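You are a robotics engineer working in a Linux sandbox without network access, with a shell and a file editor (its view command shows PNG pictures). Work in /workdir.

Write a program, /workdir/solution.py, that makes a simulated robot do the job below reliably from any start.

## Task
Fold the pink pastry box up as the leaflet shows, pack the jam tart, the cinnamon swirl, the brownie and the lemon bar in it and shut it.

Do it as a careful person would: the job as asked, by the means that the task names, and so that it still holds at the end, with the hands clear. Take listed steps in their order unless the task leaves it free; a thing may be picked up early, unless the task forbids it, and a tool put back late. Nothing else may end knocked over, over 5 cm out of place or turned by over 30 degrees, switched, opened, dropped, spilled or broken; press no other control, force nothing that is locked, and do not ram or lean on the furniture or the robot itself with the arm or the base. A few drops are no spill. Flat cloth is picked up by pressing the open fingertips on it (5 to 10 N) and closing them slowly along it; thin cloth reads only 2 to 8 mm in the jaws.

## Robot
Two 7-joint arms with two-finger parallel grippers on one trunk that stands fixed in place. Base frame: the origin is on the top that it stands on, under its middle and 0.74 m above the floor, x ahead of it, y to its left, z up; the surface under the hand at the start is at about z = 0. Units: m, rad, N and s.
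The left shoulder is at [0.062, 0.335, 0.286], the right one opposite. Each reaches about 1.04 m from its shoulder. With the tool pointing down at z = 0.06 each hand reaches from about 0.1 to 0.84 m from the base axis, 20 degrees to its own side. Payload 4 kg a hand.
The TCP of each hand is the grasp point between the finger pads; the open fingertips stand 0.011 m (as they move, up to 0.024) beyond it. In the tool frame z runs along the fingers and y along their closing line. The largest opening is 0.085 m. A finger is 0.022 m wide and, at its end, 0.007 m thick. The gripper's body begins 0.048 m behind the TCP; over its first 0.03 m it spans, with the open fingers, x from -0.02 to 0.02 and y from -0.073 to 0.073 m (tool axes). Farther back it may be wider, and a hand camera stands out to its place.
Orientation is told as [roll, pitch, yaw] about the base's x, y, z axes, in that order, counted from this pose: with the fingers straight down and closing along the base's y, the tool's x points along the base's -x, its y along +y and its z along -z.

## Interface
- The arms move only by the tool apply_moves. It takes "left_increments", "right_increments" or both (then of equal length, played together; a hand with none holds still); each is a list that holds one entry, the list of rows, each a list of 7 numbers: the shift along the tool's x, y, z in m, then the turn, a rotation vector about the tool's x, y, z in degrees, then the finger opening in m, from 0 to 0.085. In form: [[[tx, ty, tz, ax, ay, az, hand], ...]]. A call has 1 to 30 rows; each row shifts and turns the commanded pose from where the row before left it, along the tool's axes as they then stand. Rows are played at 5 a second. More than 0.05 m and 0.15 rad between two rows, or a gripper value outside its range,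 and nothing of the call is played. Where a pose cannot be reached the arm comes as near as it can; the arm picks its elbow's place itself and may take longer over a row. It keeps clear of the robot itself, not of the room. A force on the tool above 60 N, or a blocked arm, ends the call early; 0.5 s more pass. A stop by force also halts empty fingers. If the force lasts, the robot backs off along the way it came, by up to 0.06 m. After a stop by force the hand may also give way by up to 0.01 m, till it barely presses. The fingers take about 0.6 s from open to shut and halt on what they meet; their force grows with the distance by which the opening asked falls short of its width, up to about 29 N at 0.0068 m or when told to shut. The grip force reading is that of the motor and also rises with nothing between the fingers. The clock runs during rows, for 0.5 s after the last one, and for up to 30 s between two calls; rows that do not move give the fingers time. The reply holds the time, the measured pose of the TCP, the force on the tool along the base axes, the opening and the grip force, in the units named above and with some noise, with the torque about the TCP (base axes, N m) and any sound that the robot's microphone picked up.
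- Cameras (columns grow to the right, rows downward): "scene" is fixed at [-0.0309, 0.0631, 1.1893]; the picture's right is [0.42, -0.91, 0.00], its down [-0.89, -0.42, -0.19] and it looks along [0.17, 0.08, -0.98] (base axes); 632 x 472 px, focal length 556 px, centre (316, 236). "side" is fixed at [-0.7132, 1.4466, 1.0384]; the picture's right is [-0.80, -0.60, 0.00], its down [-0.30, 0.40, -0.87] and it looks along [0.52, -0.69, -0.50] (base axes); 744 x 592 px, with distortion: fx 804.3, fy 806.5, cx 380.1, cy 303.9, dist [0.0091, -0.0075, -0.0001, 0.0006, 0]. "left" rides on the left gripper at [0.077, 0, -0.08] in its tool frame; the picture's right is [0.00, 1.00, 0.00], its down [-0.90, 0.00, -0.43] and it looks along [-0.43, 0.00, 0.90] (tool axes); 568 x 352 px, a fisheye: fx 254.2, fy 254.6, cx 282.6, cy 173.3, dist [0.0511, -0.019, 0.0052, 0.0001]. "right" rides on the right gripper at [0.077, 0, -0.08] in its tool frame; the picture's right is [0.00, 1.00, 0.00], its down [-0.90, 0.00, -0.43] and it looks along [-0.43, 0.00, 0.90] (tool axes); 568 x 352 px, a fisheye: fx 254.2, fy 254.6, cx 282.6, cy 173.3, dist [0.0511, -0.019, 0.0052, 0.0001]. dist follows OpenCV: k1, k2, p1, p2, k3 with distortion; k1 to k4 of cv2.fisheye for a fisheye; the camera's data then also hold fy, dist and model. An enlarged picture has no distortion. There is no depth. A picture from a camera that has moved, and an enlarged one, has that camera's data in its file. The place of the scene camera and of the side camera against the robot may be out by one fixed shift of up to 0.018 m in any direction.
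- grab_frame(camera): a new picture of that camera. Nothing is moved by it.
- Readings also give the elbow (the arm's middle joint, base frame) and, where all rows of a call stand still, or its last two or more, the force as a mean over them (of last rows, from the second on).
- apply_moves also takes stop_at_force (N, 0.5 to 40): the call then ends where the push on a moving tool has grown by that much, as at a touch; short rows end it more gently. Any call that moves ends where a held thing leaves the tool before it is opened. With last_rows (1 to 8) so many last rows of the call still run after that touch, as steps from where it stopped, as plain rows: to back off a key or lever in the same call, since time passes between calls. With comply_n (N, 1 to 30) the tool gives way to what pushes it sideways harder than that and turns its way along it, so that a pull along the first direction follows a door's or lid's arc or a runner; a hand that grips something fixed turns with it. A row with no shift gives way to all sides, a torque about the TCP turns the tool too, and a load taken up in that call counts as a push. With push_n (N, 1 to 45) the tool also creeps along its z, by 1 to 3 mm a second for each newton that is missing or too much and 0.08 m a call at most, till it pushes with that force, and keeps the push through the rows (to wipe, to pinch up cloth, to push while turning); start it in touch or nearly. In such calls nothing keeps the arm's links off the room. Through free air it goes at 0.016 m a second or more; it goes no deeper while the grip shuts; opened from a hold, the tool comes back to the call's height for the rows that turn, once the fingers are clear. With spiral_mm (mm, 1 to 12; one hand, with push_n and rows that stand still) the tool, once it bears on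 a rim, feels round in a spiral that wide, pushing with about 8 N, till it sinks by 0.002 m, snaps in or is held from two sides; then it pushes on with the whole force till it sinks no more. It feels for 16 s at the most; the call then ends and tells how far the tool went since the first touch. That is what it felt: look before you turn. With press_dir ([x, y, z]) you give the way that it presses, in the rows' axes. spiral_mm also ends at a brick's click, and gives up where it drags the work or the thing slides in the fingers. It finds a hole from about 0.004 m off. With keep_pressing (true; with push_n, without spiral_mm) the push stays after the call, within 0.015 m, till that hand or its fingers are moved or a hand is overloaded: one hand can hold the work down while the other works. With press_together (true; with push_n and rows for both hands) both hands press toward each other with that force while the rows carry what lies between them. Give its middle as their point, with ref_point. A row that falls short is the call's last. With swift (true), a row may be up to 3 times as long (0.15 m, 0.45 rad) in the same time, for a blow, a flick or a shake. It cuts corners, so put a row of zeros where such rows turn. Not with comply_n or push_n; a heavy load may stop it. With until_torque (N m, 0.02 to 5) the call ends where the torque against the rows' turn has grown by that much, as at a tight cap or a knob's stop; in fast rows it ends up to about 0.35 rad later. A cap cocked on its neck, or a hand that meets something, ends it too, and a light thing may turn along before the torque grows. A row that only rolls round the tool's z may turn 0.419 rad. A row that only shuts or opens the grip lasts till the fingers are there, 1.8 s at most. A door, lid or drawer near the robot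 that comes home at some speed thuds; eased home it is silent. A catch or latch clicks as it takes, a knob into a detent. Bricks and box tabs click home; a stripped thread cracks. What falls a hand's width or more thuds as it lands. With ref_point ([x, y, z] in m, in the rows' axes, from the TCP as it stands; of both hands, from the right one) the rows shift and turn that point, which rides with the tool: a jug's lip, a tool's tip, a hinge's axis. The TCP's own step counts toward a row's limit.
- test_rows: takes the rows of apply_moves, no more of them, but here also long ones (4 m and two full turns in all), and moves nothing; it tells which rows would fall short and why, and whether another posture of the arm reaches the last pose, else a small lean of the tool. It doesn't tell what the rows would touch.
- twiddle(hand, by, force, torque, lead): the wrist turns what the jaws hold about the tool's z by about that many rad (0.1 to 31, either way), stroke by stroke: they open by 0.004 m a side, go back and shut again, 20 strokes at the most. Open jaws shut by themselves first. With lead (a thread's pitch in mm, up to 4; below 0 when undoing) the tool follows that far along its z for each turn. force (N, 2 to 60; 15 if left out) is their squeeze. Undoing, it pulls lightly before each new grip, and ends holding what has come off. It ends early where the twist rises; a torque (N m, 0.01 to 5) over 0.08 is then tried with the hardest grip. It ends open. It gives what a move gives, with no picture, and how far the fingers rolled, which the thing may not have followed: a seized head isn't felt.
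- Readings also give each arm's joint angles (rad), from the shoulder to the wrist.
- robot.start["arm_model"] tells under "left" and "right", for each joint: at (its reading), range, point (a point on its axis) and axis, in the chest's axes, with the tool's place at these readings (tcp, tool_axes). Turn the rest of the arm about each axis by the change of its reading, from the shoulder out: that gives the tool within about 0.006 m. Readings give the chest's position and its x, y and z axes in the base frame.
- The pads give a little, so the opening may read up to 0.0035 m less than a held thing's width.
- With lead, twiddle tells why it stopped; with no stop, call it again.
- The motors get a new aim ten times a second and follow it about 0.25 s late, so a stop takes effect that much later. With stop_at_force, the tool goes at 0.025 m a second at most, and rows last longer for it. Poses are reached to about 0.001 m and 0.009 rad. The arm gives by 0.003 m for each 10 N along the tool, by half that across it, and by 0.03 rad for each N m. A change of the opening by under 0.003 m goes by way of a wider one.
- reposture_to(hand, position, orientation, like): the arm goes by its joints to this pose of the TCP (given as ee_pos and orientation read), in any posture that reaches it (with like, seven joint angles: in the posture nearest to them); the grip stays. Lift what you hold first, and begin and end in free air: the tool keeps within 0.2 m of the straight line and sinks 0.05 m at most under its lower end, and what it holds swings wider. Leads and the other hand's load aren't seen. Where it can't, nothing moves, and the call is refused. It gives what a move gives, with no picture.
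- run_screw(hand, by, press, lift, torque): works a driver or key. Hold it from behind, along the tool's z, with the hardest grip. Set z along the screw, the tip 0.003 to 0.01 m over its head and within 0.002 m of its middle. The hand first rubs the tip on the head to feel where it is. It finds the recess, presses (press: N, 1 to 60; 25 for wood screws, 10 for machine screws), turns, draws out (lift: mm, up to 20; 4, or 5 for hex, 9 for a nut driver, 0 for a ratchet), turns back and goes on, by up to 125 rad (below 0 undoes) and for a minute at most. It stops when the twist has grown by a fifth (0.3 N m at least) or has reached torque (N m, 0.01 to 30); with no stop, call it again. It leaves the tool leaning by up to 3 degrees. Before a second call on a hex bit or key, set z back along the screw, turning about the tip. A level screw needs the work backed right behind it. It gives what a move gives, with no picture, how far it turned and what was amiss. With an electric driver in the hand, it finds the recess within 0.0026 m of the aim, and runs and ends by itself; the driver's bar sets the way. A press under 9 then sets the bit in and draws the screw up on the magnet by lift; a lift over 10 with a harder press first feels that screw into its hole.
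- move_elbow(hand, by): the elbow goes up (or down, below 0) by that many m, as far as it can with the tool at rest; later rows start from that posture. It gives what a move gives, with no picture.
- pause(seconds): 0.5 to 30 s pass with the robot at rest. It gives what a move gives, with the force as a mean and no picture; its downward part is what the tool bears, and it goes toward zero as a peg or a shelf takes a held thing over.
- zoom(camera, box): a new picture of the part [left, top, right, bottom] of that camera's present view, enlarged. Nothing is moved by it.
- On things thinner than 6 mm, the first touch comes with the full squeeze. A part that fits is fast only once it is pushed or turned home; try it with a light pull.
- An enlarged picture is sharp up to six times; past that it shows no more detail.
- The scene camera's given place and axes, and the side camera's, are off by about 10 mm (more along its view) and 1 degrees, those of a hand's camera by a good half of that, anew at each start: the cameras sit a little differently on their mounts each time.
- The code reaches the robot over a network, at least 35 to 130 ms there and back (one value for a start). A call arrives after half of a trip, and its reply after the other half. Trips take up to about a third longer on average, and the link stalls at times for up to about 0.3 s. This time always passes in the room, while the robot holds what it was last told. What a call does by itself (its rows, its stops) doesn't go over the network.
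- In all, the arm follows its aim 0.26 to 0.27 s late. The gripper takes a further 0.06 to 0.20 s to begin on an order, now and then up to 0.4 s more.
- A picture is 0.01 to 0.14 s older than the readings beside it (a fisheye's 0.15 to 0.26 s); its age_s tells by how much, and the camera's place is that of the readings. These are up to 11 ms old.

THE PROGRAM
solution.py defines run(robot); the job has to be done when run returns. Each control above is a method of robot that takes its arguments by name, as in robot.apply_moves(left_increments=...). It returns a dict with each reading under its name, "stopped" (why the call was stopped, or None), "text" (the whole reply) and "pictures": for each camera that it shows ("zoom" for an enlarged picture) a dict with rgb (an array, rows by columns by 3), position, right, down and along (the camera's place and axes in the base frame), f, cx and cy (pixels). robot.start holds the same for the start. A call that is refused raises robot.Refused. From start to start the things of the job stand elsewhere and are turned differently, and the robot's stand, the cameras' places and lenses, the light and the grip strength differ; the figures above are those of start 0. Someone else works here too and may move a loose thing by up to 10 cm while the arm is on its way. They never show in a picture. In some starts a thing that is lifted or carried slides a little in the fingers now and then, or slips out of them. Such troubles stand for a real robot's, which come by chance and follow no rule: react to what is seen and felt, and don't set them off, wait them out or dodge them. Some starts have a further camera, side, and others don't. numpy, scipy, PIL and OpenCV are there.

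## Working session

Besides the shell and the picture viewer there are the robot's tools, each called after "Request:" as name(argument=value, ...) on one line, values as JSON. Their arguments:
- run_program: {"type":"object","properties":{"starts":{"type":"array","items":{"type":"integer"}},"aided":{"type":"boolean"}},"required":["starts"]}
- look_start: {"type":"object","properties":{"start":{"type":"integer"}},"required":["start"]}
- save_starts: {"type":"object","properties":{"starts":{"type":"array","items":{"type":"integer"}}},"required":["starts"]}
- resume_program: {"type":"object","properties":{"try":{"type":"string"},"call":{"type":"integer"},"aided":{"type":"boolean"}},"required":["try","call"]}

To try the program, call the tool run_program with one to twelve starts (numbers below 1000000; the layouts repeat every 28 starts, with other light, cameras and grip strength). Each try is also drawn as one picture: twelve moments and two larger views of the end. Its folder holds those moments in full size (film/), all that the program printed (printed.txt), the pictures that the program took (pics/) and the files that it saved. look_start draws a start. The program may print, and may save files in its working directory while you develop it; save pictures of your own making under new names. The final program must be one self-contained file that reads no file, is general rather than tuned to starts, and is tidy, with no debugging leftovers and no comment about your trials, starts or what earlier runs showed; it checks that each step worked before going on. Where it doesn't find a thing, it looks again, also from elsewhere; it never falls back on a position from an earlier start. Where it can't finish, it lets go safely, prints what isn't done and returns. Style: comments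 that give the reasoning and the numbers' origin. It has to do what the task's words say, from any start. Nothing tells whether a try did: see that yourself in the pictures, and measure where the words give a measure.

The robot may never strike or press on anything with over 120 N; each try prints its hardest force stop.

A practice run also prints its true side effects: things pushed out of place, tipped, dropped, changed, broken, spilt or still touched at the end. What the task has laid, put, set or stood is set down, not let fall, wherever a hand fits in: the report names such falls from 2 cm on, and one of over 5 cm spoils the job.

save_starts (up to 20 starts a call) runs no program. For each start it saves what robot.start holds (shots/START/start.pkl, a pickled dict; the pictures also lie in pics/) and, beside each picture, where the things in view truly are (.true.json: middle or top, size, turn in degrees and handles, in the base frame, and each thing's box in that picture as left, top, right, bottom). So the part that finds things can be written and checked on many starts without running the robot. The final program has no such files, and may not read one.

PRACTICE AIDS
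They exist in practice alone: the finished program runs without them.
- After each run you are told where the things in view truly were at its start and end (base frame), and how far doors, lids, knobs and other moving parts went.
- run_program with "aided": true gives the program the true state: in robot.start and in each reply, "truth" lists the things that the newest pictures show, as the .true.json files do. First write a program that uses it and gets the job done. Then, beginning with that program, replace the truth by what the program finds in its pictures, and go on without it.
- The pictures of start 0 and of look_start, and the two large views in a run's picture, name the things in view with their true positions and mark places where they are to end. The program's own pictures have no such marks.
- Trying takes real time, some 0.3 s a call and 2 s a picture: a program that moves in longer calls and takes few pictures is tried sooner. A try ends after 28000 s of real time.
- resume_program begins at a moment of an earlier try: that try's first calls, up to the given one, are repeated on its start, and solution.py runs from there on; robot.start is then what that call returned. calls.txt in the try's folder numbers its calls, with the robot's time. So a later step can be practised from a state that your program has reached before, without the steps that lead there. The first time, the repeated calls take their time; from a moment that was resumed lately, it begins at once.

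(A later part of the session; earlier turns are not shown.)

```bash
cd /workdir && cat src/f_folds.py
```

```text
# ---------------------------------------------------------------------------- the folds

def peak_for(rest):
    """Card springs back: bent to an angle for some seconds, it rests at 0.65 of it less 8.5."""
    return (rest + 8.5) / 0.65


def holds_at(*spots):
    """Ways to stand a fingertip on one of the spots of the card."""
    return [fingertip((*spot, CARD + FINGER_HALF_WIDTH * abs(heading(lean)[1])), face, lean)[None]
            for spot in spots for lean in (0, 12, -12, 22, -22) for face in range(0, 360, 45)]


class Fold:
    """A job for two hands, told in the box frame. The holder's fingertip pins the box as one of
    holds has it, in line with the worker's push, or the blank would spin. Each of paths is one
    way for the worker. result has the angles to expect; the first is checked against least,
    by a camera above the spot vantage, from where the panel stands out against the table."""

    HOLD_FORCE = 15   # with friction of 0.4 to 0.5 on both faces, this bears the worker's 5 N twice over
    REHEARSED = 30    # so many poses of the path are tested beforehand, with the holder in place

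    def __init__(self, holds, paths, result, least, vantage):
        self.holds, self.paths, self.result, self.least, self.vantage = holds, paths, result, least, vantage
        self.panel = next(iter(result))
        # Pressing the lid to the table rears the tray up, by the back wall's angle.
        self.pins_lid = holds[0][0, Y] > PANELS["lid"][1][0][1]

    def options(self, job):
        """Both hands hover, the holder sinks, the worker sinks, works and rises, the holder rises.
        Holds are left out in which the hand would touch the worker or a wall that stands."""
        angles, height = job.box.angles, job.hover_height()
        walls = border_points((0, 0, 0), changed(angles, [INDEX["back wall"], INDEX["lid"]], 0))
        walls = walls[walls[:, 2] > 20]
        angles[INDEX[self.panel]] = max(angles[INDEX[self.panel]], 25)
        angles[INDEX["base"]] = self.pins_lid * angles[INDEX["back wall"]]
        for path in self.paths:
            first, last = changed(path[[0, -1]], Z, height)
            work, holds = np.array([first, first, *path, last, last]), []
            few = np.r_[0, 1, np.linspace(2, len(path) + 1, 9).round().astype(int), -2, -1]
            for hold in self.holds:
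                run = hold[np.minimum(np.arange(-2, len(work) - 2).clip(0), len(hold) - 1)]
                run[[0, -1], Z] = height
                balls = hand_balls(run)
                to_walls = (length(balls[1, :, None] - walls) - RADII[HAND, None]).min(initial=np.inf)
                gap = min(gap_between(balls, hand_balls(work)).min(), to_walls if len(hold) == 1 else np.inf)
                if gap > 0:
                    holds.append((5 * max(0, 10 - gap) + 8 * max(0, abs(hold[0, LEAN]) - 12), run[few]))
            for arm in job.arms:
                yield Option(arm, work[few], holds, angles, 0, (self, path))

    def outcomes(self, box):
        """What may come of a try, in steps from the result back to how the box is now."""
        return [{name: angle + share * (box.angle(name) - angle) for name, angle in self.result.items()}
                for share in np.linspace(0, 1, 6)]

    def done(self, job):
        return job.box.angle(self.panel) >= self.least

    def try_harder(self, box):
        """Called when the fold has fallen short of least."""


class PushUp(Fold):
    """Lift a flat panel's edge by friction, then push the panel up and over with the shut fingers."""

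    GUARD = 14   # a crease takes 5 N at the most

    def __init__(self, holds, hinge, out, radius, result, least, dwell=8):
        self.hinge, self.out, self.radius, self.dwell = np.array(hinge, float), out, radius, dwell
        # From within, a panel that is half up has the outline of a flat one; so that is seen from without.
        half_up = len(result) == 1 and max(result.values()) < 55
        super().__init__(holds, [], result, least, self.hinge + (30 if half_up else -70) * heading(out))
        self.plan(peak_for(result[self.panel]))

    def at(self, away, height):
        return front_edge((*(self.hinge + away * heading(self.out)), height), self.out + 180)

    def plan(self, peak):
        self.peak, r = min(peak, 165), self.radius
        arc = [self.at(*(0.74 * r * heading(a) + (0, CARD / 2) + CARD / 2 * heading(a - 90)))
               for a in np.linspace(50, self.peak, 9)]
        # A level push would jam on an edge that is lifted so little, so the finger rises with it.
        ramp_up = [self.at(a * r, b * r) for a, b in ((0.97, 0.06), (0.83, 0.28), (0.66, 0.45))]
        self.set_strokes([self.at(r + 7, 3), *ramp_up, *arc], [*arc[-2:2:-1], self.at(r + 7, 0.7 * r)])

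    def set_strokes(self, *strokes):
        """The worker's path, in runs of poses; it dwells between them, for the crease to set."""
        path = np.vstack(strokes)
        self.paths, self.dwells = [path, flipped(path)], np.cumsum([len(stroke) for stroke in strokes[:-1]])

    def try_harder(self, box):
        if box.angle(self.panel) > 0.7 * self.least:
            self.plan(self.peak + (self.result[self.panel] - box.angle(self.panel)) / 0.65)

    def lying(self, box):
        # From 20 degrees on, the finger's path meets the edge well above the finger's end.
        return box.angle(self.panel) < 20

    def lift_edge(self, job, worker, start):
        """Stand beside the edge, press on it with 5 N and take it along an arc to 55 degrees,
        from where it springs back to about 25."""
        out = np.append(heading(self.out + job.box.place[2]), 0)
        worker.touch_down(0)
        edge = job.in_base(self.at(self.radius, 0))
        for _ in range(3):
            beyond = (worker.pose - edge)[:3] @ out
            if not worker.feel(-out * (beyond + 9), 5):
                raise Trouble(f"the edge of the {self.panel} is not where it was seen")
            if (worker.pose - edge)[:3] @ out < 3:
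                break
        worker.play([worker.pose] * 3, push=-5 * out)
        for first, last in ((0, 15), (15, 35), (35, 55)):
            # Rows of 1.6 mm let the push keep up. The first push is level, lest it lift off.
            job.swing(worker, out, self.radius, first, last, -5, 1.6, (first + last) / 2 if first else 0)
        job.move(worker, [changed(start, Z, start[Z] + 0.8 * self.radius)], step=15, settle=True)

    def perform(self, job, holder, worker, path):
        job.descend(worker, path[0])
        if self.lying(job.box):
            self.lift_edge(job, worker, path[0])
            job.move(worker, path[:1], step=15)
        *strokes, retreat = np.split(path, self.dwells)
        for stroke in strokes:
            job.move(worker, stroke, step=8, guard=self.GUARD)
            job.link.wait(self.dwell)
        job.move(worker, retreat, step=15)


class RaiseFront(PushUp):
    """The front wall is three panels in a row, which all bend as their far edge is pushed up.
    The two creases of its top are only 5 mm apart, and whichever gives first takes nearly all of
    a fold. That must be the outer one, or the inner wall ends up too high for its slots. So the
    first stroke ends with the finger's flat end on the wall's top, which bends that crease alone.
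    The second stands the wall itself up, so that the inner wall will clear the ears."""

    GUARD = 30

    def __init__(self):
        super().__init__(holds_at((0, 55)), (0, -124), -90, 55,
                         {"front wall": 50, "wall top": 52, "inner wall": 8}, 40)

    def plan(self, peak):
        first = [(-186, 3), (-179, 3), (-172, 13), (-155, 31), (-135, 52), (-110, 66), (-85, 74), (-60, 78),
                 (-45, 74), (-52, 68), (-58, 60), (-58, 53)]
        second = [(-55, 78), (-140, 78), (-140, 22), (-112, 22), (-88, 34), (-67, 38)]
        self.peak = peak
        self.set_strokes(*([front_edge((0, v, z), 90) for v, z in way] for way in (first, second, [(-135, 38)])))

    def lying(self, box):
        return box.angle("front wall") + box.angle("wall top") < 15


class RollFront(Fold):
    """With open fingers, stand the front wall up, take the inner wall over the ears and down, and
    squeeze it home. A hard squeeze would hold its two tabs up by friction; light ones, each with
    a stroke downward, work them into their slots. A push on the wall's top then clicks them in."""

    # v of the inner and of the outer finger, and the height of their ends. The way in depends on
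    # how the front stands: just raised, sprung back from an earlier try, or upright but loose.
    RAISED = [(-135, -195, 65), (-92, -152, 76), (-56, -116, 77), (-42, -108, 68), (-38, -104, 54), (-34, -98, 44)]
    SPRUNG = [(-46, -116, 33), (-26, -94, 42), (-12, -80, 48), (-2, -69, 49), (-34, -69, 47)]
    OVER = [(-34, -70, 44), (-36, -69, 28), (-42, -69, 17)]
    SQUEEZE = [(-48, -68.5, 18), (-64, -68.5, 18), (-64, -68.5, 13), (-48, -68.5, 13)]

    def __init__(self):
        result = {"front wall": 90, "wall top": 88, "inner wall": 91, "right side": 89.5, "left side": 89.5,
                  "right front ear": 90, "left front ear": 90}
        super().__init__(holds_at((0, 55)), [], result, 80, (0, -20))
        self.clicked = False

    @staticmethod
    def straddle(way, face):
        return np.array([fingertip((0, (inner + outer) / 2, z), face, grip=inner - outer) for inner, outer, z in way])

    def options(self, job):
        bent = job.box.angle("wall top") + job.box.angle("inner wall")
        way = (self.RAISED + self.OVER if bent < 80 else self.SPRUNG + self.OVER if bent < 160 else [])
        self.paths = [self.straddle(way + self.SQUEEZE, face) for face in (0, 180)]
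        return super().options(job)

    def perform(self, job, holder, worker, path):
        clicks, face = job.link.clicks, path[0, YAW]
        squeeze, top = self.straddle(self.SQUEEZE, face), fingertip((0, -64.5, WALL + 12), face)
        job.descend(worker, path[0])
        for pose in path[1:-len(squeeze)]:
            job.move(worker, [pose], step=6, guard=25)
        for _ in range(3):
            for pose in [*squeeze] * 3:
                job.move(worker, [pose], step=2, settle=True)
            job.move(worker, [changed(top, GRIP, squeeze[0, GRIP])], settle=True)
            worker.set_jaws(0)
            worker.feel(-14 * UP, 3)
            worker.press(15)
            self.clicked = job.link.clicks > clicks
            if self.clicked:
                return
            if worker.tip()[2] < WALL - 2:
                break
            job.move(worker, [top, changed(top, GRIP, squeeze[0, GRIP])], settle=True)
            job.move(worker, squeeze[:1], step=5, guard=10)
        raise Trouble("the tabs have not clicked")

    def outcomes(self, box):
        sprung = ((89, 75, 105), (44, 30, 5), (48, 42, 28), (45, 52, 48), (50, 52, 65))
        return [self.result] + [{**dict.fromkeys(self.result, 85), **dict(zip(self.result, a))} for a in sprung]

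    def done(self, job):
        if self.clicked:
            job.box.expect_angles(self.result, 0.7)   # locked, all of these are rigid
        return self.clicked


class FoldEar(Fold):
    """Sweep an ear round its upright crease. sign is +1 on the right, end +1 at the back. At the
    front the side is not locked yet and would give way to a high push, so there the hand turns
    with the ear, leans back and touches with its very tip, low down. At the back the fingers
    reach in only so far that their joints pass over the ear, and may face any way."""

    def __init__(self, sign, end):
        self.sign, self.end = sign, end
        name = f"{'right' if sign > 0 else 'left'} {'back' if end > 0 else 'front'} ear"
        spots = [(-45, 50), (-25, 50)] if end < 0 else [(-45, 10), (-45, -12), (-22, -25)]
        # A back ear that stands out by 10 degrees jams the rising back wall, so those go past square.
        rest, least = (86, 74) if end < 0 else (93, 83)
        super().__init__(holds_at(*np.multiply(spots, (sign, 1))), [], {name: rest}, least, (35 * sign, 40 * end))
        # The sweep leaves the side leaning out by some 12 degrees, with the ear's tip raised into
        # the inner wall's way. Pushed upright once, it stays within 5 degrees.
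        way = ((100, -95, 15), (108, -62, 30), (108, -45, 36), (81, -45, 36), (100, -45, 36))
        self.nudge = [front_edge((u * sign, v, z), -90 - 90 * sign, 12) for u, v, z in way]
        self.plan(peak_for(rest))

    def at(self, angle, face, outside=0):
        sense = self.sign * self.end
        along = 90 * self.end + sense * angle
        push = along + 90 * sense
        spot = (81 * self.sign, 64.5 * self.end) + 38 * heading(along) - (1 + outside) * heading(push)
        if face is None:
            return front_edge((*spot, 12), push, 12)
        girth = abs(heading(push - face)) @ (FINGER_HALF_WIDTH, 13)   # the shut fingers are 22 by 26
        return fingertip((*(spot - girth * heading(push)), 26), face)

    def plan(self, peak):
        self.peak, self.paths = min(peak, 162), []
        for face in [None] if self.end < 0 else range(0, 180, 45):
            sweep = [self.at(angle, face) for angle in np.linspace(0, self.peak, 21)]
            path = np.array([self.at(0, face, 22), *sweep, *sweep[-2:6:-1], *(self.nudge if self.end < 0 else [])])
            self.paths += [path, flipped(path)]

    def try_harder(self, box):
        if box.angle(self.panel) > 0.7 * self.least:
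            self.plan(self.peak + 8)

    def perform(self, job, holder, worker, path):
        job.descend(worker, path[0])
        job.move(worker, path[1:22], step=6, guard=16)
        job.link.wait(8)
        job.move(worker, path[22:], step=12)


class RaiseBack(Fold):
    """Take the raised flap between the fingers and swing lid and back wall up as one, pulling
    outward so that the crease between them stays straight. That crease must stay stiff until
    the end, or the lid folds instead of lifting the wall. The lid is then laid back, for its
    wings are folded lying and the box is packed from above."""

    RADIUS = 181   # from the back crease to the flap's
    # The pull comes to lift the tray about its front edge. The holder stands half as far from
    # that edge, so its push outweighs the pull twice over.
    PULL, HOLD_FORCE = 4.5, 20

    def __init__(self, holds, top, end, flap):
        self.top, self.end, self.swung = top, end, False
        arc = [(67, 44) + self.RADIUS * heading(a) for a in (top / 3, 2 * top / 3, top, top / 2, end)]
        way = [(260, 24, 60), (256, 30, 40), (249, 42, 12), (248.5, 44, 0)] + [(v, z, 0) for v, z in arc]
        paths = [np.array([(0, v, z, face, 0, grip) for v, z, grip in way], float) for face in (0, 180)]
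        # No part of the holder may be where the lid comes to stand.
        holds = [hold for hold in holds if (hand_balls(hold)[..., 1] + RADII[HAND]).max() < 58]
        super().__init__(holds, paths, {"back wall": 15, "flap": flap}, 0, (0, 130))

    def perform(self, job, holder, worker, path):
        job.descend(worker, path[0])
        job.move(worker, path[1:4], step=3)
        worker.set_jaws(0)
        if not 0.9 < worker.jaws() < 5:
            raise Trouble("the flap is not between the fingers")
        out = np.append(heading(90 + job.box.place[2]), 0)
        for first in range(0, self.top, 15):
            job.swing(worker, out, self.RADIUS, first, first + 15, self.PULL, 8, first + 7.5)
        job.link.wait(6 if self.end else 3)
        self.swung = worker.jaws() > 0.9
        for first in range(self.top, self.end, -15):
            job.swing(worker, out, self.RADIUS, first, first - 15, self.PULL, 8, first - 7.5)
        worker.set_jaws(40)

    def done(self, job):
        return self.swung


class LiftLid(RaiseBack):
    """To shut the lid, a finger must get under its end. If a fallen pastry has pressed it to the
    table, the back wall is bent up once more, but only halfway, which spares the flap's fold."""

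    PULL = 2.5   # the holder has to stand on the front wall now, where it bears less

    def __init__(self):
        super().__init__([np.array([Shut.at_front(-62, WALL + CARD)] * 2)], 45, 15, 62)

    def done(self, job):
        return job.box.angle("back wall") + 0.7 * job.box.angle("lid") > 9


class Shut(Fold):
    """The worker gets behind the lid and swings it up and over, while the holder stands on the
    front wall. The holder then bends the flap in past that wall, and the lid is pressed home.
    The flap, sprung outward, keeps it shut by rubbing on the wall."""

    HOLD_FORCE, REHEARSED = 12, 9
    # Angles of back wall and lid, how far below the lid's end the finger is, and its lean.
    RISE = [(16, 4, 38, 15), (24, 6, 32, 15), (35, 8, 26, 15), (48, 10, 22, 15), (62, 10, 24, 15),
            (76, 10, 30, 15), (88, 10, 37, 14)]

    def __init__(self):
        rise = [(67, 0) + WALL * heading(wall) + 127 * heading(wall + lid) - below * heading(90 - lean)
                for wall, lid, below, lean in self.RISE]
        self.rise = [front_edge((0, 268, 12), -90, 12), front_edge((0, 244, 12), -90, 15)]
        self.rise += [front_edge((0, *spot), -90, way[3]) for spot, way in zip(rise, self.RISE)]
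        path = np.array(self.rise + [self.on_lid(45, 90), self.on_lid(62, 50), self.on_lid(95, 60)])
        hold = np.array([self.at_front(-62, WALL + CARD)] * len(self.rise) + [self.at_front(-105, 66)])
        super().__init__([hold], [path], {"lid": 92, "back wall": 88, "flap": 87}, 85, (0, -40))

    @staticmethod
    def at_front(v, z):
        return front_edge((0, v, z), 90, 12)

    @staticmethod
    def on_lid(angle, radius):
        spot = (67, WALL + 1.5) + radius * heading(90 + angle) + CARD / 2 * heading(angle)
        return front_edge((0, *spot), -90, 14)

    def perform(self, job, holder, worker, path):
        job.descend(worker, path[0])
        job.move(worker, path[1:2], step=5)
        job.move(worker, self.rise[2:], step=8, guard=16)
        job.move(worker, [self.on_lid(a, 90) for a in (15, 30, 38)], step=4, guard=16)
        job.move(holder, [self.at_front(-64, 62), self.at_front(-105, 66)], settle=True)
        job.move(worker, [self.on_lid(*spot) for spot in ((45, 90), (52, 85), (58, 70), (62, 50))], step=4)
        job.move(holder, [self.at_front(*spot) for spot in ((-85, 66), (-75, 62), (-65, 59), (-57, 58))], step=3)
        job.move(worker, [self.on_lid(a, 50) for a in range(66, 83, 4)], step=2)
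        job.move(holder, [self.at_front(-75, 62), self.at_front(-105, 80)])
        job.move(worker, [self.on_lid(86, 60)], step=3)
        worker.play(worker.line([job.in_base(self.on_lid(95, 60))], 2), stop_at_force=8)
        job.link.wait(4)


def leaflet_steps():
    """The leaflet's steps 2 to 8, each a set of folds that may be done in any order."""
    def side(sign, name):
        result = {f"{name} side": 87, f"{name} front ear": -4, f"{name} back ear": -4}
        return PushUp(holds_at((-58 * sign, 0), (-42 * sign, 0)), (81 * sign, 0), 90 - 90 * sign, 54, result, 78)

    def wing(sign, name):
        holds = holds_at((-55 * sign, 190), (-42 * sign, 190))
        return PushUp(holds, (77.6 * sign, 200), 90 - 90 * sign, 45.4, {f"{name} wing": 90}, 83)

    hands = ((1, "right"), (-1, "left"))
    # The flap is first bent just enough to serve as a handle. Later it is left short of square,
    # since its spring is what holds the lid shut.
    handle = PushUp(holds_at((0, 160)), (0, 248), 90, 46, {"flap": 45}, 30, dwell=3)
    flap = PushUp(holds_at((0, 140)), (0, 248), 90, 46, {"flap": 68}, 61)
    return [("put up the sides", [side(*hand) for hand in hands]),
            ("fold in the front ears", [FoldEar(sign, -1) for sign, _ in hands]),
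            ("raise the front wall", [RaiseFront()]),
            ("lock the inner wall", [RollFront()]),
            ("fold in the back ears", [FoldEar(sign, 1) for sign, _ in hands]),
            ("get hold of the lid", [handle]),
            ("raise the back wall", [RaiseBack(holds_at((0, 0), (-25, 0), (25, 0)), 90, 0, 38)]),
            ("fold the lid's wings", [wing(*hand) for hand in hands]),
            ("fold the lid's flap", [flap])]
```

```bash
cd /workdir && cat src/g_job.py
```

```text
# ---------------------------------------------------------------------------- the job

class Job:
    TRIES = 6
    DRAG_FORCE = 12
    # Overlapping views of the table in the arms' reach, from opposed yaws so that they also
    # calibrate the cameras. The first two draw the hands back from the wall, not yet mapped.
    SURVEY = [("right", 280, -330, 70), ("left", 260, 110, 10), ("right", 400, -230, 180),
              ("right", 280, -420, 280), ("left", 400, 100, 180), ("left", 300, 150, 270)]

    # What has been handled since the box was last inspected: the spot from above which it is
    # best seen, the panel, and the fold angles that may have come of it.
    NO_DOUBT = ((0, 40), "base", [{}])

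    def __init__(self, robot):
        self.link = Link(robot)
        self.arms = [Arm(self.link, side) for side in SHOULDERS]
        self.room, self.box = Room(), Tracker()
        self.planner = Planner(self.room, self.box, self.arms)
        self.hover_height = self.planner.hover_height
        self.pastries = order_of_packing()
        self.doubt = self.NO_DOUBT

    # -- moving the hands

    def in_base(self, poses):
        return in_base(poses, self.box.place)

    def move(self, arm, poses, **how):
        arm.go(*self.in_base(poses), **how)

    def hover(self, pose):
        """The pose, in the base frame, above a pose of the box frame."""
        return changed(self.in_base(pose), Z, self.hover_height())

    def descend(self, arm, pose):
        arm.sink(self.in_base(pose))

    def swing(self, arm, out, radius, first, last, force, step, force_angle):
        """Go on along an arc whose radius has risen from out by first degrees, pushing along it."""
        def spoke(angle):
            return np.array([out, UP]).T @ heading(angle)

        angles = np.linspace(first, last, int(np.radians(abs(last - first)) * radius / step) + 2)
        path = [arm.pose + np.append(radius * (spoke(a) - spoke(first)), np.zeros(3)) for a in angles[1:]]
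        if not arm.play(path, push=force * spoke(force_angle)):
            raise Trouble(f"the {arm.side} hand was stopped on its arc")

    def travel(self, arm, goal, make_room=True):
        other = self.planner.other(arm)
        crowded = make_room and gap_between(arm.balls(goal), other.present_balls()) < 25
        route = None if crowded else self.planner.hand_route(arm, goal)
        if route is None and make_room:
            self.park(other)
            route = self.planner.hand_route(arm, goal)
        if route is None:
            raise OutOfReach(f"the {arm.side} hand has no clear way")
        arm.go(*route, settle=True)
        arm.straighten(roomy=goal[Z] >= HIGH and not arm.load and arm.slack(goal, self.room)[2] > 110)

    def park(self, arm):
        """Put a hand up and out to its own side, where the other arm never needs to be."""
        aside = np.array([240, 120 * np.sign(arm.shoulder[1])])
        yaw = bearing(aside) + np.clip(arm.roll(arm.pose), 60, 300)
        self.travel(arm, np.array([*(arm.shoulder[:2] + aside), HIGH + 80, yaw, 0, arm.pose[GRIP]]), make_room=False)

    def clear_way(self, arm, poses):
        """Park the other hand if it is near the poses that this one is about to go through."""
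        other = self.planner.other(arm)
        if gap_between(arm.balls(poses), other.present_balls()).min() < 40:
            self.park(other)

    def set_down(self, arm, poses, leeway=10):
        """Lower the pastry in the hand until it stands, which it should at one of poses, and let it
        go. It may have slid down in the fingers by the leeway; anything higher is an obstacle."""
        for pose in poses:
            arm.sink(changed(pose, Z, pose[Z] + PASTRY_HEIGHT + 6))
            for _ in range(4):
                if arm.pose[Z] > pose[Z] + 1:
                    arm.feel(UP * (pose[Z] - 2 - arm.pose[Z]), 2.5)
            if arm.pose[Z] < pose[Z] + leeway:
                break
        else:
            raise Trouble("the pastry has landed on something")
        arm.unload()
        arm.set_jaws(min(85, arm.jaws() + 6))
        arm.rise(self.hover_height())

    def put_back(self, arm):
        """Return the pastry in a hand to where it was taken, or else lower it where it is."""
        take = arm.load.taken
        with contextlib.suppress(Trouble):
            arm.rise(self.hover_height())
            self.travel(arm, changed(take, Z, self.hover_height()))
            self.set_down(arm, [take], PASTRY_HEIGHT)
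        if arm.load:
            arm.unload()
            arm.feel(UP * (take[Z] - SLATE_TOP - arm.pose[Z]), 4)

    def let_go(self):
        """Get both hands off the box, whatever they were doing."""
        for arm in self.arms:
            with contextlib.suppress(Trouble):
                if arm.load:
                    self.put_back(arm)
                if arm.jaws() > 0.9 and arm.read("gripper_force") > 3:
                    arm.set_jaws(min(85, arm.jaws() + 20))
        for arm in sorted(self.arms, key=lambda arm: -arm.pose[Z]):
            with contextlib.suppress(Trouble):
                arm.rise(max(self.hover_height(), arm.pose[Z] + 50 * (arm.pose[Z] < 250)))
        self.box.expect_angles({"base": 0}, 0.01)

    # -- looking

    def view(self, arm):
        picture = self.link.call("grab_frame", camera=arm.side)["pictures"][arm.side]
        return View(picture, arm.side, self.box.mount(arm.side), laden=any(a.load for a in self.arms))

    def views_of(self, spot, target, height):
        """Pictures from above spot, for as long as they are asked for: first from height, then
        from higher up and from other sides."""
        used = []
        for height in (height, HIGH, HIGH, HIGH):
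            arm, pose = self.planner.viewpoint(spot, target, height, used)
            self.travel(arm, pose)
            used.append(pose)
            yield self.view(arm)

    def survey(self):
        """Map the table, and find the blank, the slate and the pastries. If something is not
        found, the pictures are taken again from farther out, and then from farther in."""
        for arm in self.arms:
            arm.rise(Room.CLUTTER_HEIGHT + 50)
            arm.straighten(roomy=False)
        views = []
        for outward in (0, 140, -70):
            for side, x, y, yaw in self.SURVEY:
                arm, y = self.arms[list(SHOULDERS).index(side)], y + outward * np.sign(y)
                if not arm.sighted:
                    # The other hand stands in, as far across as it reaches.
                    arm, y = self.planner.other(arm), np.clip(y, -130, 130)
                with contextlib.suppress(Trouble):
                    self.travel(arm, np.array([x, y, HIGH, yaw, 0, 0.0]))
                    views.append(self.view(arm))
            if views and self.box.explain(views, search=(Room.GRID, np.arange(-180, 180, 4))):
                if self.room.learn(views, [placed(piece.corners, self.box.place) for piece in PIECES]):
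                    # Nothing counts as the slate unless pastries lie on it.
                    if sum(pastry.locate(views, self.room.slate, 100, SLATE_TOP, cell=2) for pastry in self.pastries):
                        return
        print("The blank or the slate is not in sight.")
        raise GiveUp

    def find_slate(self):
        for view in self.views_of(self.room.slate, self.room.slate, 260):
            if self.room.measure_slate([view]):
                for pastry in self.pastries:
                    pastry.seen = pastry.locate([view], self.room.slate, 100, SLATE_TOP, cell=2)
                return
        raise Trouble("the slate is not in sight")

    def look(self, *arms):
        """Measure the box again from where the hands are. Returns how far it has moved."""
        before, views = self.box.place, [self.view(arm) for arm in arms if arm.sighted]
        if views and not self.box.explain(views):
            raise Trouble("the box is not as it was")
        return length((self.box.place - before)[:2])

    def found_in(self, views):
        """Whether pictures show the box as it may be, in its place or else, by the last, somewhere near."""
        x, y, yaw = self.box.place
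        near = (Map((x - 420, y - 420), (x + 420, y + 420), 4), yaw + np.arange(-60, 61, 4))
        return self.box.explain(views, self.doubt[2]) or self.box.explain(views[-1:], self.doubt[2], near)

    def inspect(self):
        """Find out where the box is and how far it is folded. One picture is believed only if it
        plainly shows what was hoped for; two folds can have the same outline from one place."""
        vantage, panel, outcomes = self.doubt
        self.box.expect_place(self.box.place, 3)
        before, views = copy.deepcopy(self.box), []
        hoped = outcomes[0].get(panel, self.box.angle(panel))
        spot, target = (placed(point, self.box.place) for point in (vantage, PIECES[INDEX[panel]].corners[:2].mean(0)))
        for view in self.views_of(spot, target, self.hover_height() + 30):
            views.append(view)
            self.box.become(before)
            if self.found_in(views):
                if len(views) > 1 or (self.box.spread(panel) < 4 and abs(self.box.angle(panel) - hoped) < 12):
                    return
        raise Trouble("the box is not in sight")

    # -- moving the box

    def stand_on_blank(self, arm, pose):
        self.travel(arm, changed(pose, Z, HOVER))
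        arm.go(changed(pose, Z, pose[Z] + 14), settle=True)
        arm.touch_down(CARD)
        arm.press(self.DRAG_FORCE, keep=True)

    def free_blank(self, origins):
        """The slate may lie on the blank's edge, and is too heavy for the card to be drawn from
        under it. origins holds the slate's first place for as long as that is so."""
        def caught():
            return self.planner.off_slate(border_points(self.box.place, self.box.angles)) < 1

        if caught():
            arm, poses = self.planner.shove(origins[0])
            self.stand_on_blank(arm, poses[0])
            for change in np.diff(poses, axis=0):
                arm.play([arm.pose + change] * 2, push=-self.DRAG_FORCE * UP)
            arm.go(arm.pose + (0, 0, 6, 0, 0, -8))
            arm.rise(HOVER)
            self.find_slate()
            self.inspect()
            if caught():
                raise Trouble("the slate still lies on the blank")
        origins.clear()

    def drag(self, route):
        """A fingertip grips the card a little better than the table does."""
        arm, (start, end) = self.planner.stroke(route)
        self.clear_way(arm, np.linspace(start, end, 5))
        self.stand_on_blank(arm, start)
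        shift = changed(end - start, Z, 0)
        arm.play(arm.line([arm.pose + shift], 8), push=-self.DRAG_FORCE * UP)
        arm.rise(HOVER + 50)
        self.box.expect_place(self.box.place + np.append(0.8 * shift[:2], 0), 12)
        if not (arm.sighted and self.found_in([self.view(arm)])):
            self.inspect()

    def carry(self, route):
        arm, grip, places = self.planner.leg(route)
        self.clear_way(arm, in_base(grip, places))
        self.travel(arm, self.hover(grip))
        if self.look(arm) > 10:
            return
        self.descend(arm, grip)
        arm.set_jaws(0)
        if not 0.9 < arm.jaws() < 9:
            raise Trouble("no wall is between the fingers")
        arm.go(*in_base(changed(grip, GRIP, 0), places[1:]), step=12, settle=True)
        arm.set_jaws(grip[GRIP])
        arm.rise(self.hover_height())
        self.box.expect_place(places[-1], 3)
        self.look(arm)

    def bring_box(self, options):
        """Slide the box to a place where one of the options can be done, and return that one
        with its run of holds."""
        for _ in range(14):
            option, holds, route = self.planner.choose(options)
            if len(route) == 1:
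                return option, holds
            (self.carry if self.planner.grips() else self.drag)(route)
        raise Trouble("the box does not follow the hand")

    # -- the steps

    def pin(self, holder, hold, fold):
        """Stand the holder's fingertip on the card, and leave it pressing."""
        self.descend(holder, hold + np.append(5 * UP, np.zeros(3)))
        for _ in range(2):
            holder.press(fold.HOLD_FORCE, keep=True)
            if abs(holder.pose[Z] - hold[Z]) < 3:
                break
        else:
            raise Trouble("the holder has not landed where it should")
        if fold.pins_lid:
            self.box.expect_angles({"base": self.box.angle("back wall")}, 2)
        # The push can drag the box along by 2 or 3 mm.
        self.box.expect_place(self.box.place, 2)

    def fold(self, folds):
        """Try one of the folds, and take it off the list if it has come out well."""
        if not any(fold.done(self) for fold in folds):
            option, holds = self.bring_box([option for fold in folds for option in fold.options(self)])
            worker, holder, hold = option.arm, self.planner.other(option.arm), holds[1]
            fold, path = option.tag
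            self.travel(holder, self.hover(hold))
            if gap_between(worker.balls(self.hover(path[0])), holder.present_balls()) < 0:
                raise OutOfReach("the hands are in each other's way")
            self.travel(worker, self.hover(path[0]), make_room=False)
            if self.look(worker, holder) > 12:
                return
            self.pin(holder, hold, fold)
            if self.look(worker, holder) > 8:
                raise Trouble("the box has slid under the holder")
            worker.rehearse(self.in_base(path[:fold.REHEARSED]))
            self.doubt = (fold.vantage, fold.panel, fold.outcomes(self.box))
            fold.perform(self, holder, worker, path)
            self.box.expect_angles(fold.result, 5)
            for arm in (worker, holder):
                arm.rise(self.hover_height())
            self.box.expect_angles({"base": 0}, 0.01)
            self.inspect()
            if not fold.done(self):
                fold.try_harder(self.box)
                raise Trouble(f"the {fold.panel} stands at only {self.box.angle(fold.panel):.0f} degrees")
        self.doubt = self.NO_DOUBT
        folds[:] = [fold for fold in folds if not fold.done(self)]

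    def surroundings(self, pastry):
        others = [other for other in self.pastries if other is not pastry and other.place is not None]
        return Surroundings(pastry, others, self.planner)

    def find_pastry(self, pastry):
        """Look for it where it was last known to be, then on the slate, then in the box. A shadow
        beside the card can pass for chocolate, so the search goes on unless a finer match agrees."""
        pastry.seen = False
        for spot in [spot for spot in (pastry.place, self.room.slate, self.box.place) if spot is not None]:
            for view in itertools.islice(self.views_of(spot, spot, 260), 2):
                self.room.measure_slate([view])
                if pastry.locate([view], spot, 150, SLATE_TOP, cell=2):
                    if pastry.locate([view], pastry.place, 15, self.surroundings(pastry).foot):
                        return
        if not pastry.seen:
            raise Trouble(f"the {pastry.name} is not in sight")

    def pick(self, pastry, arm, take):
        """Pick a pastry up, about as planned in take. A hand that cannot see has the other look."""
        planned, width = pastry.place, take[GRIP]
        pastry.missed.append((arm, take))
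        take = changed(take, GRIP, width + Surroundings.SPARE)
        if not arm.sighted:
            self.find_pastry(pastry)
        self.travel(arm, changed(take, Z, self.hover_height()))
        there = not arm.sighted or pastry.locate([self.view(arm)], planned, 25, pastry.foot)
        pastry.seen, (shift, turn) = False, pastry.offset(planned)
        # Beyond that, the grasp may no longer have the room that it was planned with.
        if not there or length(shift) > 15 or abs(turn) > 20:
            raise Trouble(f"the {pastry.name} is not where it was")
        arm.sink(take + (*shift, 0, turn, 0, 0))
        # Asking for 4 mm less than its width squeezes it with 6 to 11 N.
        arm.set_jaws(width - 4)
        arm.go(arm.pose, settle=True)
        if abs(arm.jaws() - width) > 2.8:
            raise Trouble(f"the {pastry.name} is not between the fingers")
        arm.load, pastry.taken, pastry.missed = pastry, arm.pose, []
        arm.rise(self.hover_height())

    def rescue(self, pastry):
        """A pastry that lies tilted, on the card or hard by the robot cannot be gripped so that it
        fits its slot. It is first taken, by whatever grasp there is, to where it lies flat and free."""
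        arm, take, put = self.surroundings(pastry).into_the_open()
        self.pick(pastry, arm, take)
        put[YAW:] = arm.pose[YAW:]
        self.travel(arm, changed(put, Z, self.hover_height()))
        self.set_down(arm, [put], np.inf)
        self.inspect()
        self.find_pastry(pastry)

    def place(self, pastry):
        option, _ = self.bring_box(list(self.surroundings(pastry).into_slot()))
        arm = option.arm
        self.pick(pastry, arm, option.tag)
        put = changed(option.poses[0], GRIP, arm.pose[GRIP])
        self.travel(arm, self.hover(put))
        if self.look(arm) > 10:
            raise Trouble("the box has been moved")
        # The slots leave 4 to 5 mm between pastries. One that meets a neighbour's top is tried farther off.
        packed = self.pastries[:self.pastries.index(pastry)]
        away = np.append(heading(bearing(sum((pastry.slot - other.slot for other in packed), 0 * UP))), np.zeros(4))
        self.set_down(arm, self.in_base(put + np.outer((0, 3, 6), away)))
        # The hand has felt it stand there, which holds unless a picture shows it elsewhere.
        pastry.place, view = pastry.slot_in(self.box), self.view(arm)
        if not self.box.explain([view]):
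            self.inspect()
        pastry.locate([view], pastry.place, 30, CARD)
        if pastry.misfit(self.box) > 12:
            raise Trouble(f"the {pastry.name} has missed its slot")

    def pack(self, pastries):
        """Put the first of the pastries in its slot, and take it off the list."""
        pastry = pastries[0]
        for packed in set(self.pastries) - set(pastries):
            packed.place, packed.foot = packed.slot_in(self.box), CARD
        # A pastry that falls on the lid presses it to the table: the tray rears up, or the back crease opens.
        wall = self.box.angle("back wall")
        self.doubt = ((0, 100), "base", [{"base": a, "back wall": b} for a, b in ((0, wall), (wall, wall), (0, 2))])
        if not pastry.seen:
            self.find_pastry(pastry)
        if pastry.misfit(self.box) > 5:
            if self.surroundings(pastry).awkward():
                self.rescue(pastry)
            self.box.expect_angles({"base": 0}, 0.01)
            self.room.move_slate(self.room.slate, [stray.place for stray in pastries if stray.foot == 0])
            self.place(pastry)
        self.doubt = self.NO_DOUBT
        pastries.remove(pastry)

    def attempt(self, what, step, items):
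        """Call step until it has worked off all the items, each within so many tries."""
        self.planner.failed.clear()
        failures, lost, cramped = 0, False, False
        while items:
            try:
                if cramped:
                    for arm in self.arms:
                        self.park(arm)
                if lost:
                    self.inspect()
                count, lost, cramped = len(items), False, False
                step(items)
                failures *= len(items) == count
            except Trouble as trouble:
                failures, lost, cramped = failures + 1, True, isinstance(trouble, OutOfReach)
                print(f"While trying to {what}: {trouble}.")
                self.let_go()
                if failures == self.TRIES:
                    raise GiveUp from trouble
                if failures > (1 if cramped else 2):
                    self.planner.failed.append(self.box.place)

    def run(self):
        steps = [(what, self.fold, folds) for what, folds in leaflet_steps()]
        steps += [("pack the pastries", self.pack, list(self.pastries)),
                  ("get under the lid", self.fold, [LiftLid()]), ("shut the lid", self.fold, [Shut()])]
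        try:
            self.survey()
            steps.insert(0, ("free the blank", self.free_blank, [self.room.slate]))
            while steps:
                self.attempt(*steps[0])
                steps.pop(0)
            print("The box is folded, packed and shut.")
        except (GiveUp, Trouble):
            print("Not done: " + "; ".join(step[0] for step in steps) + ".")
        self.let_go()


def run(robot):
    Job(robot).run()
```

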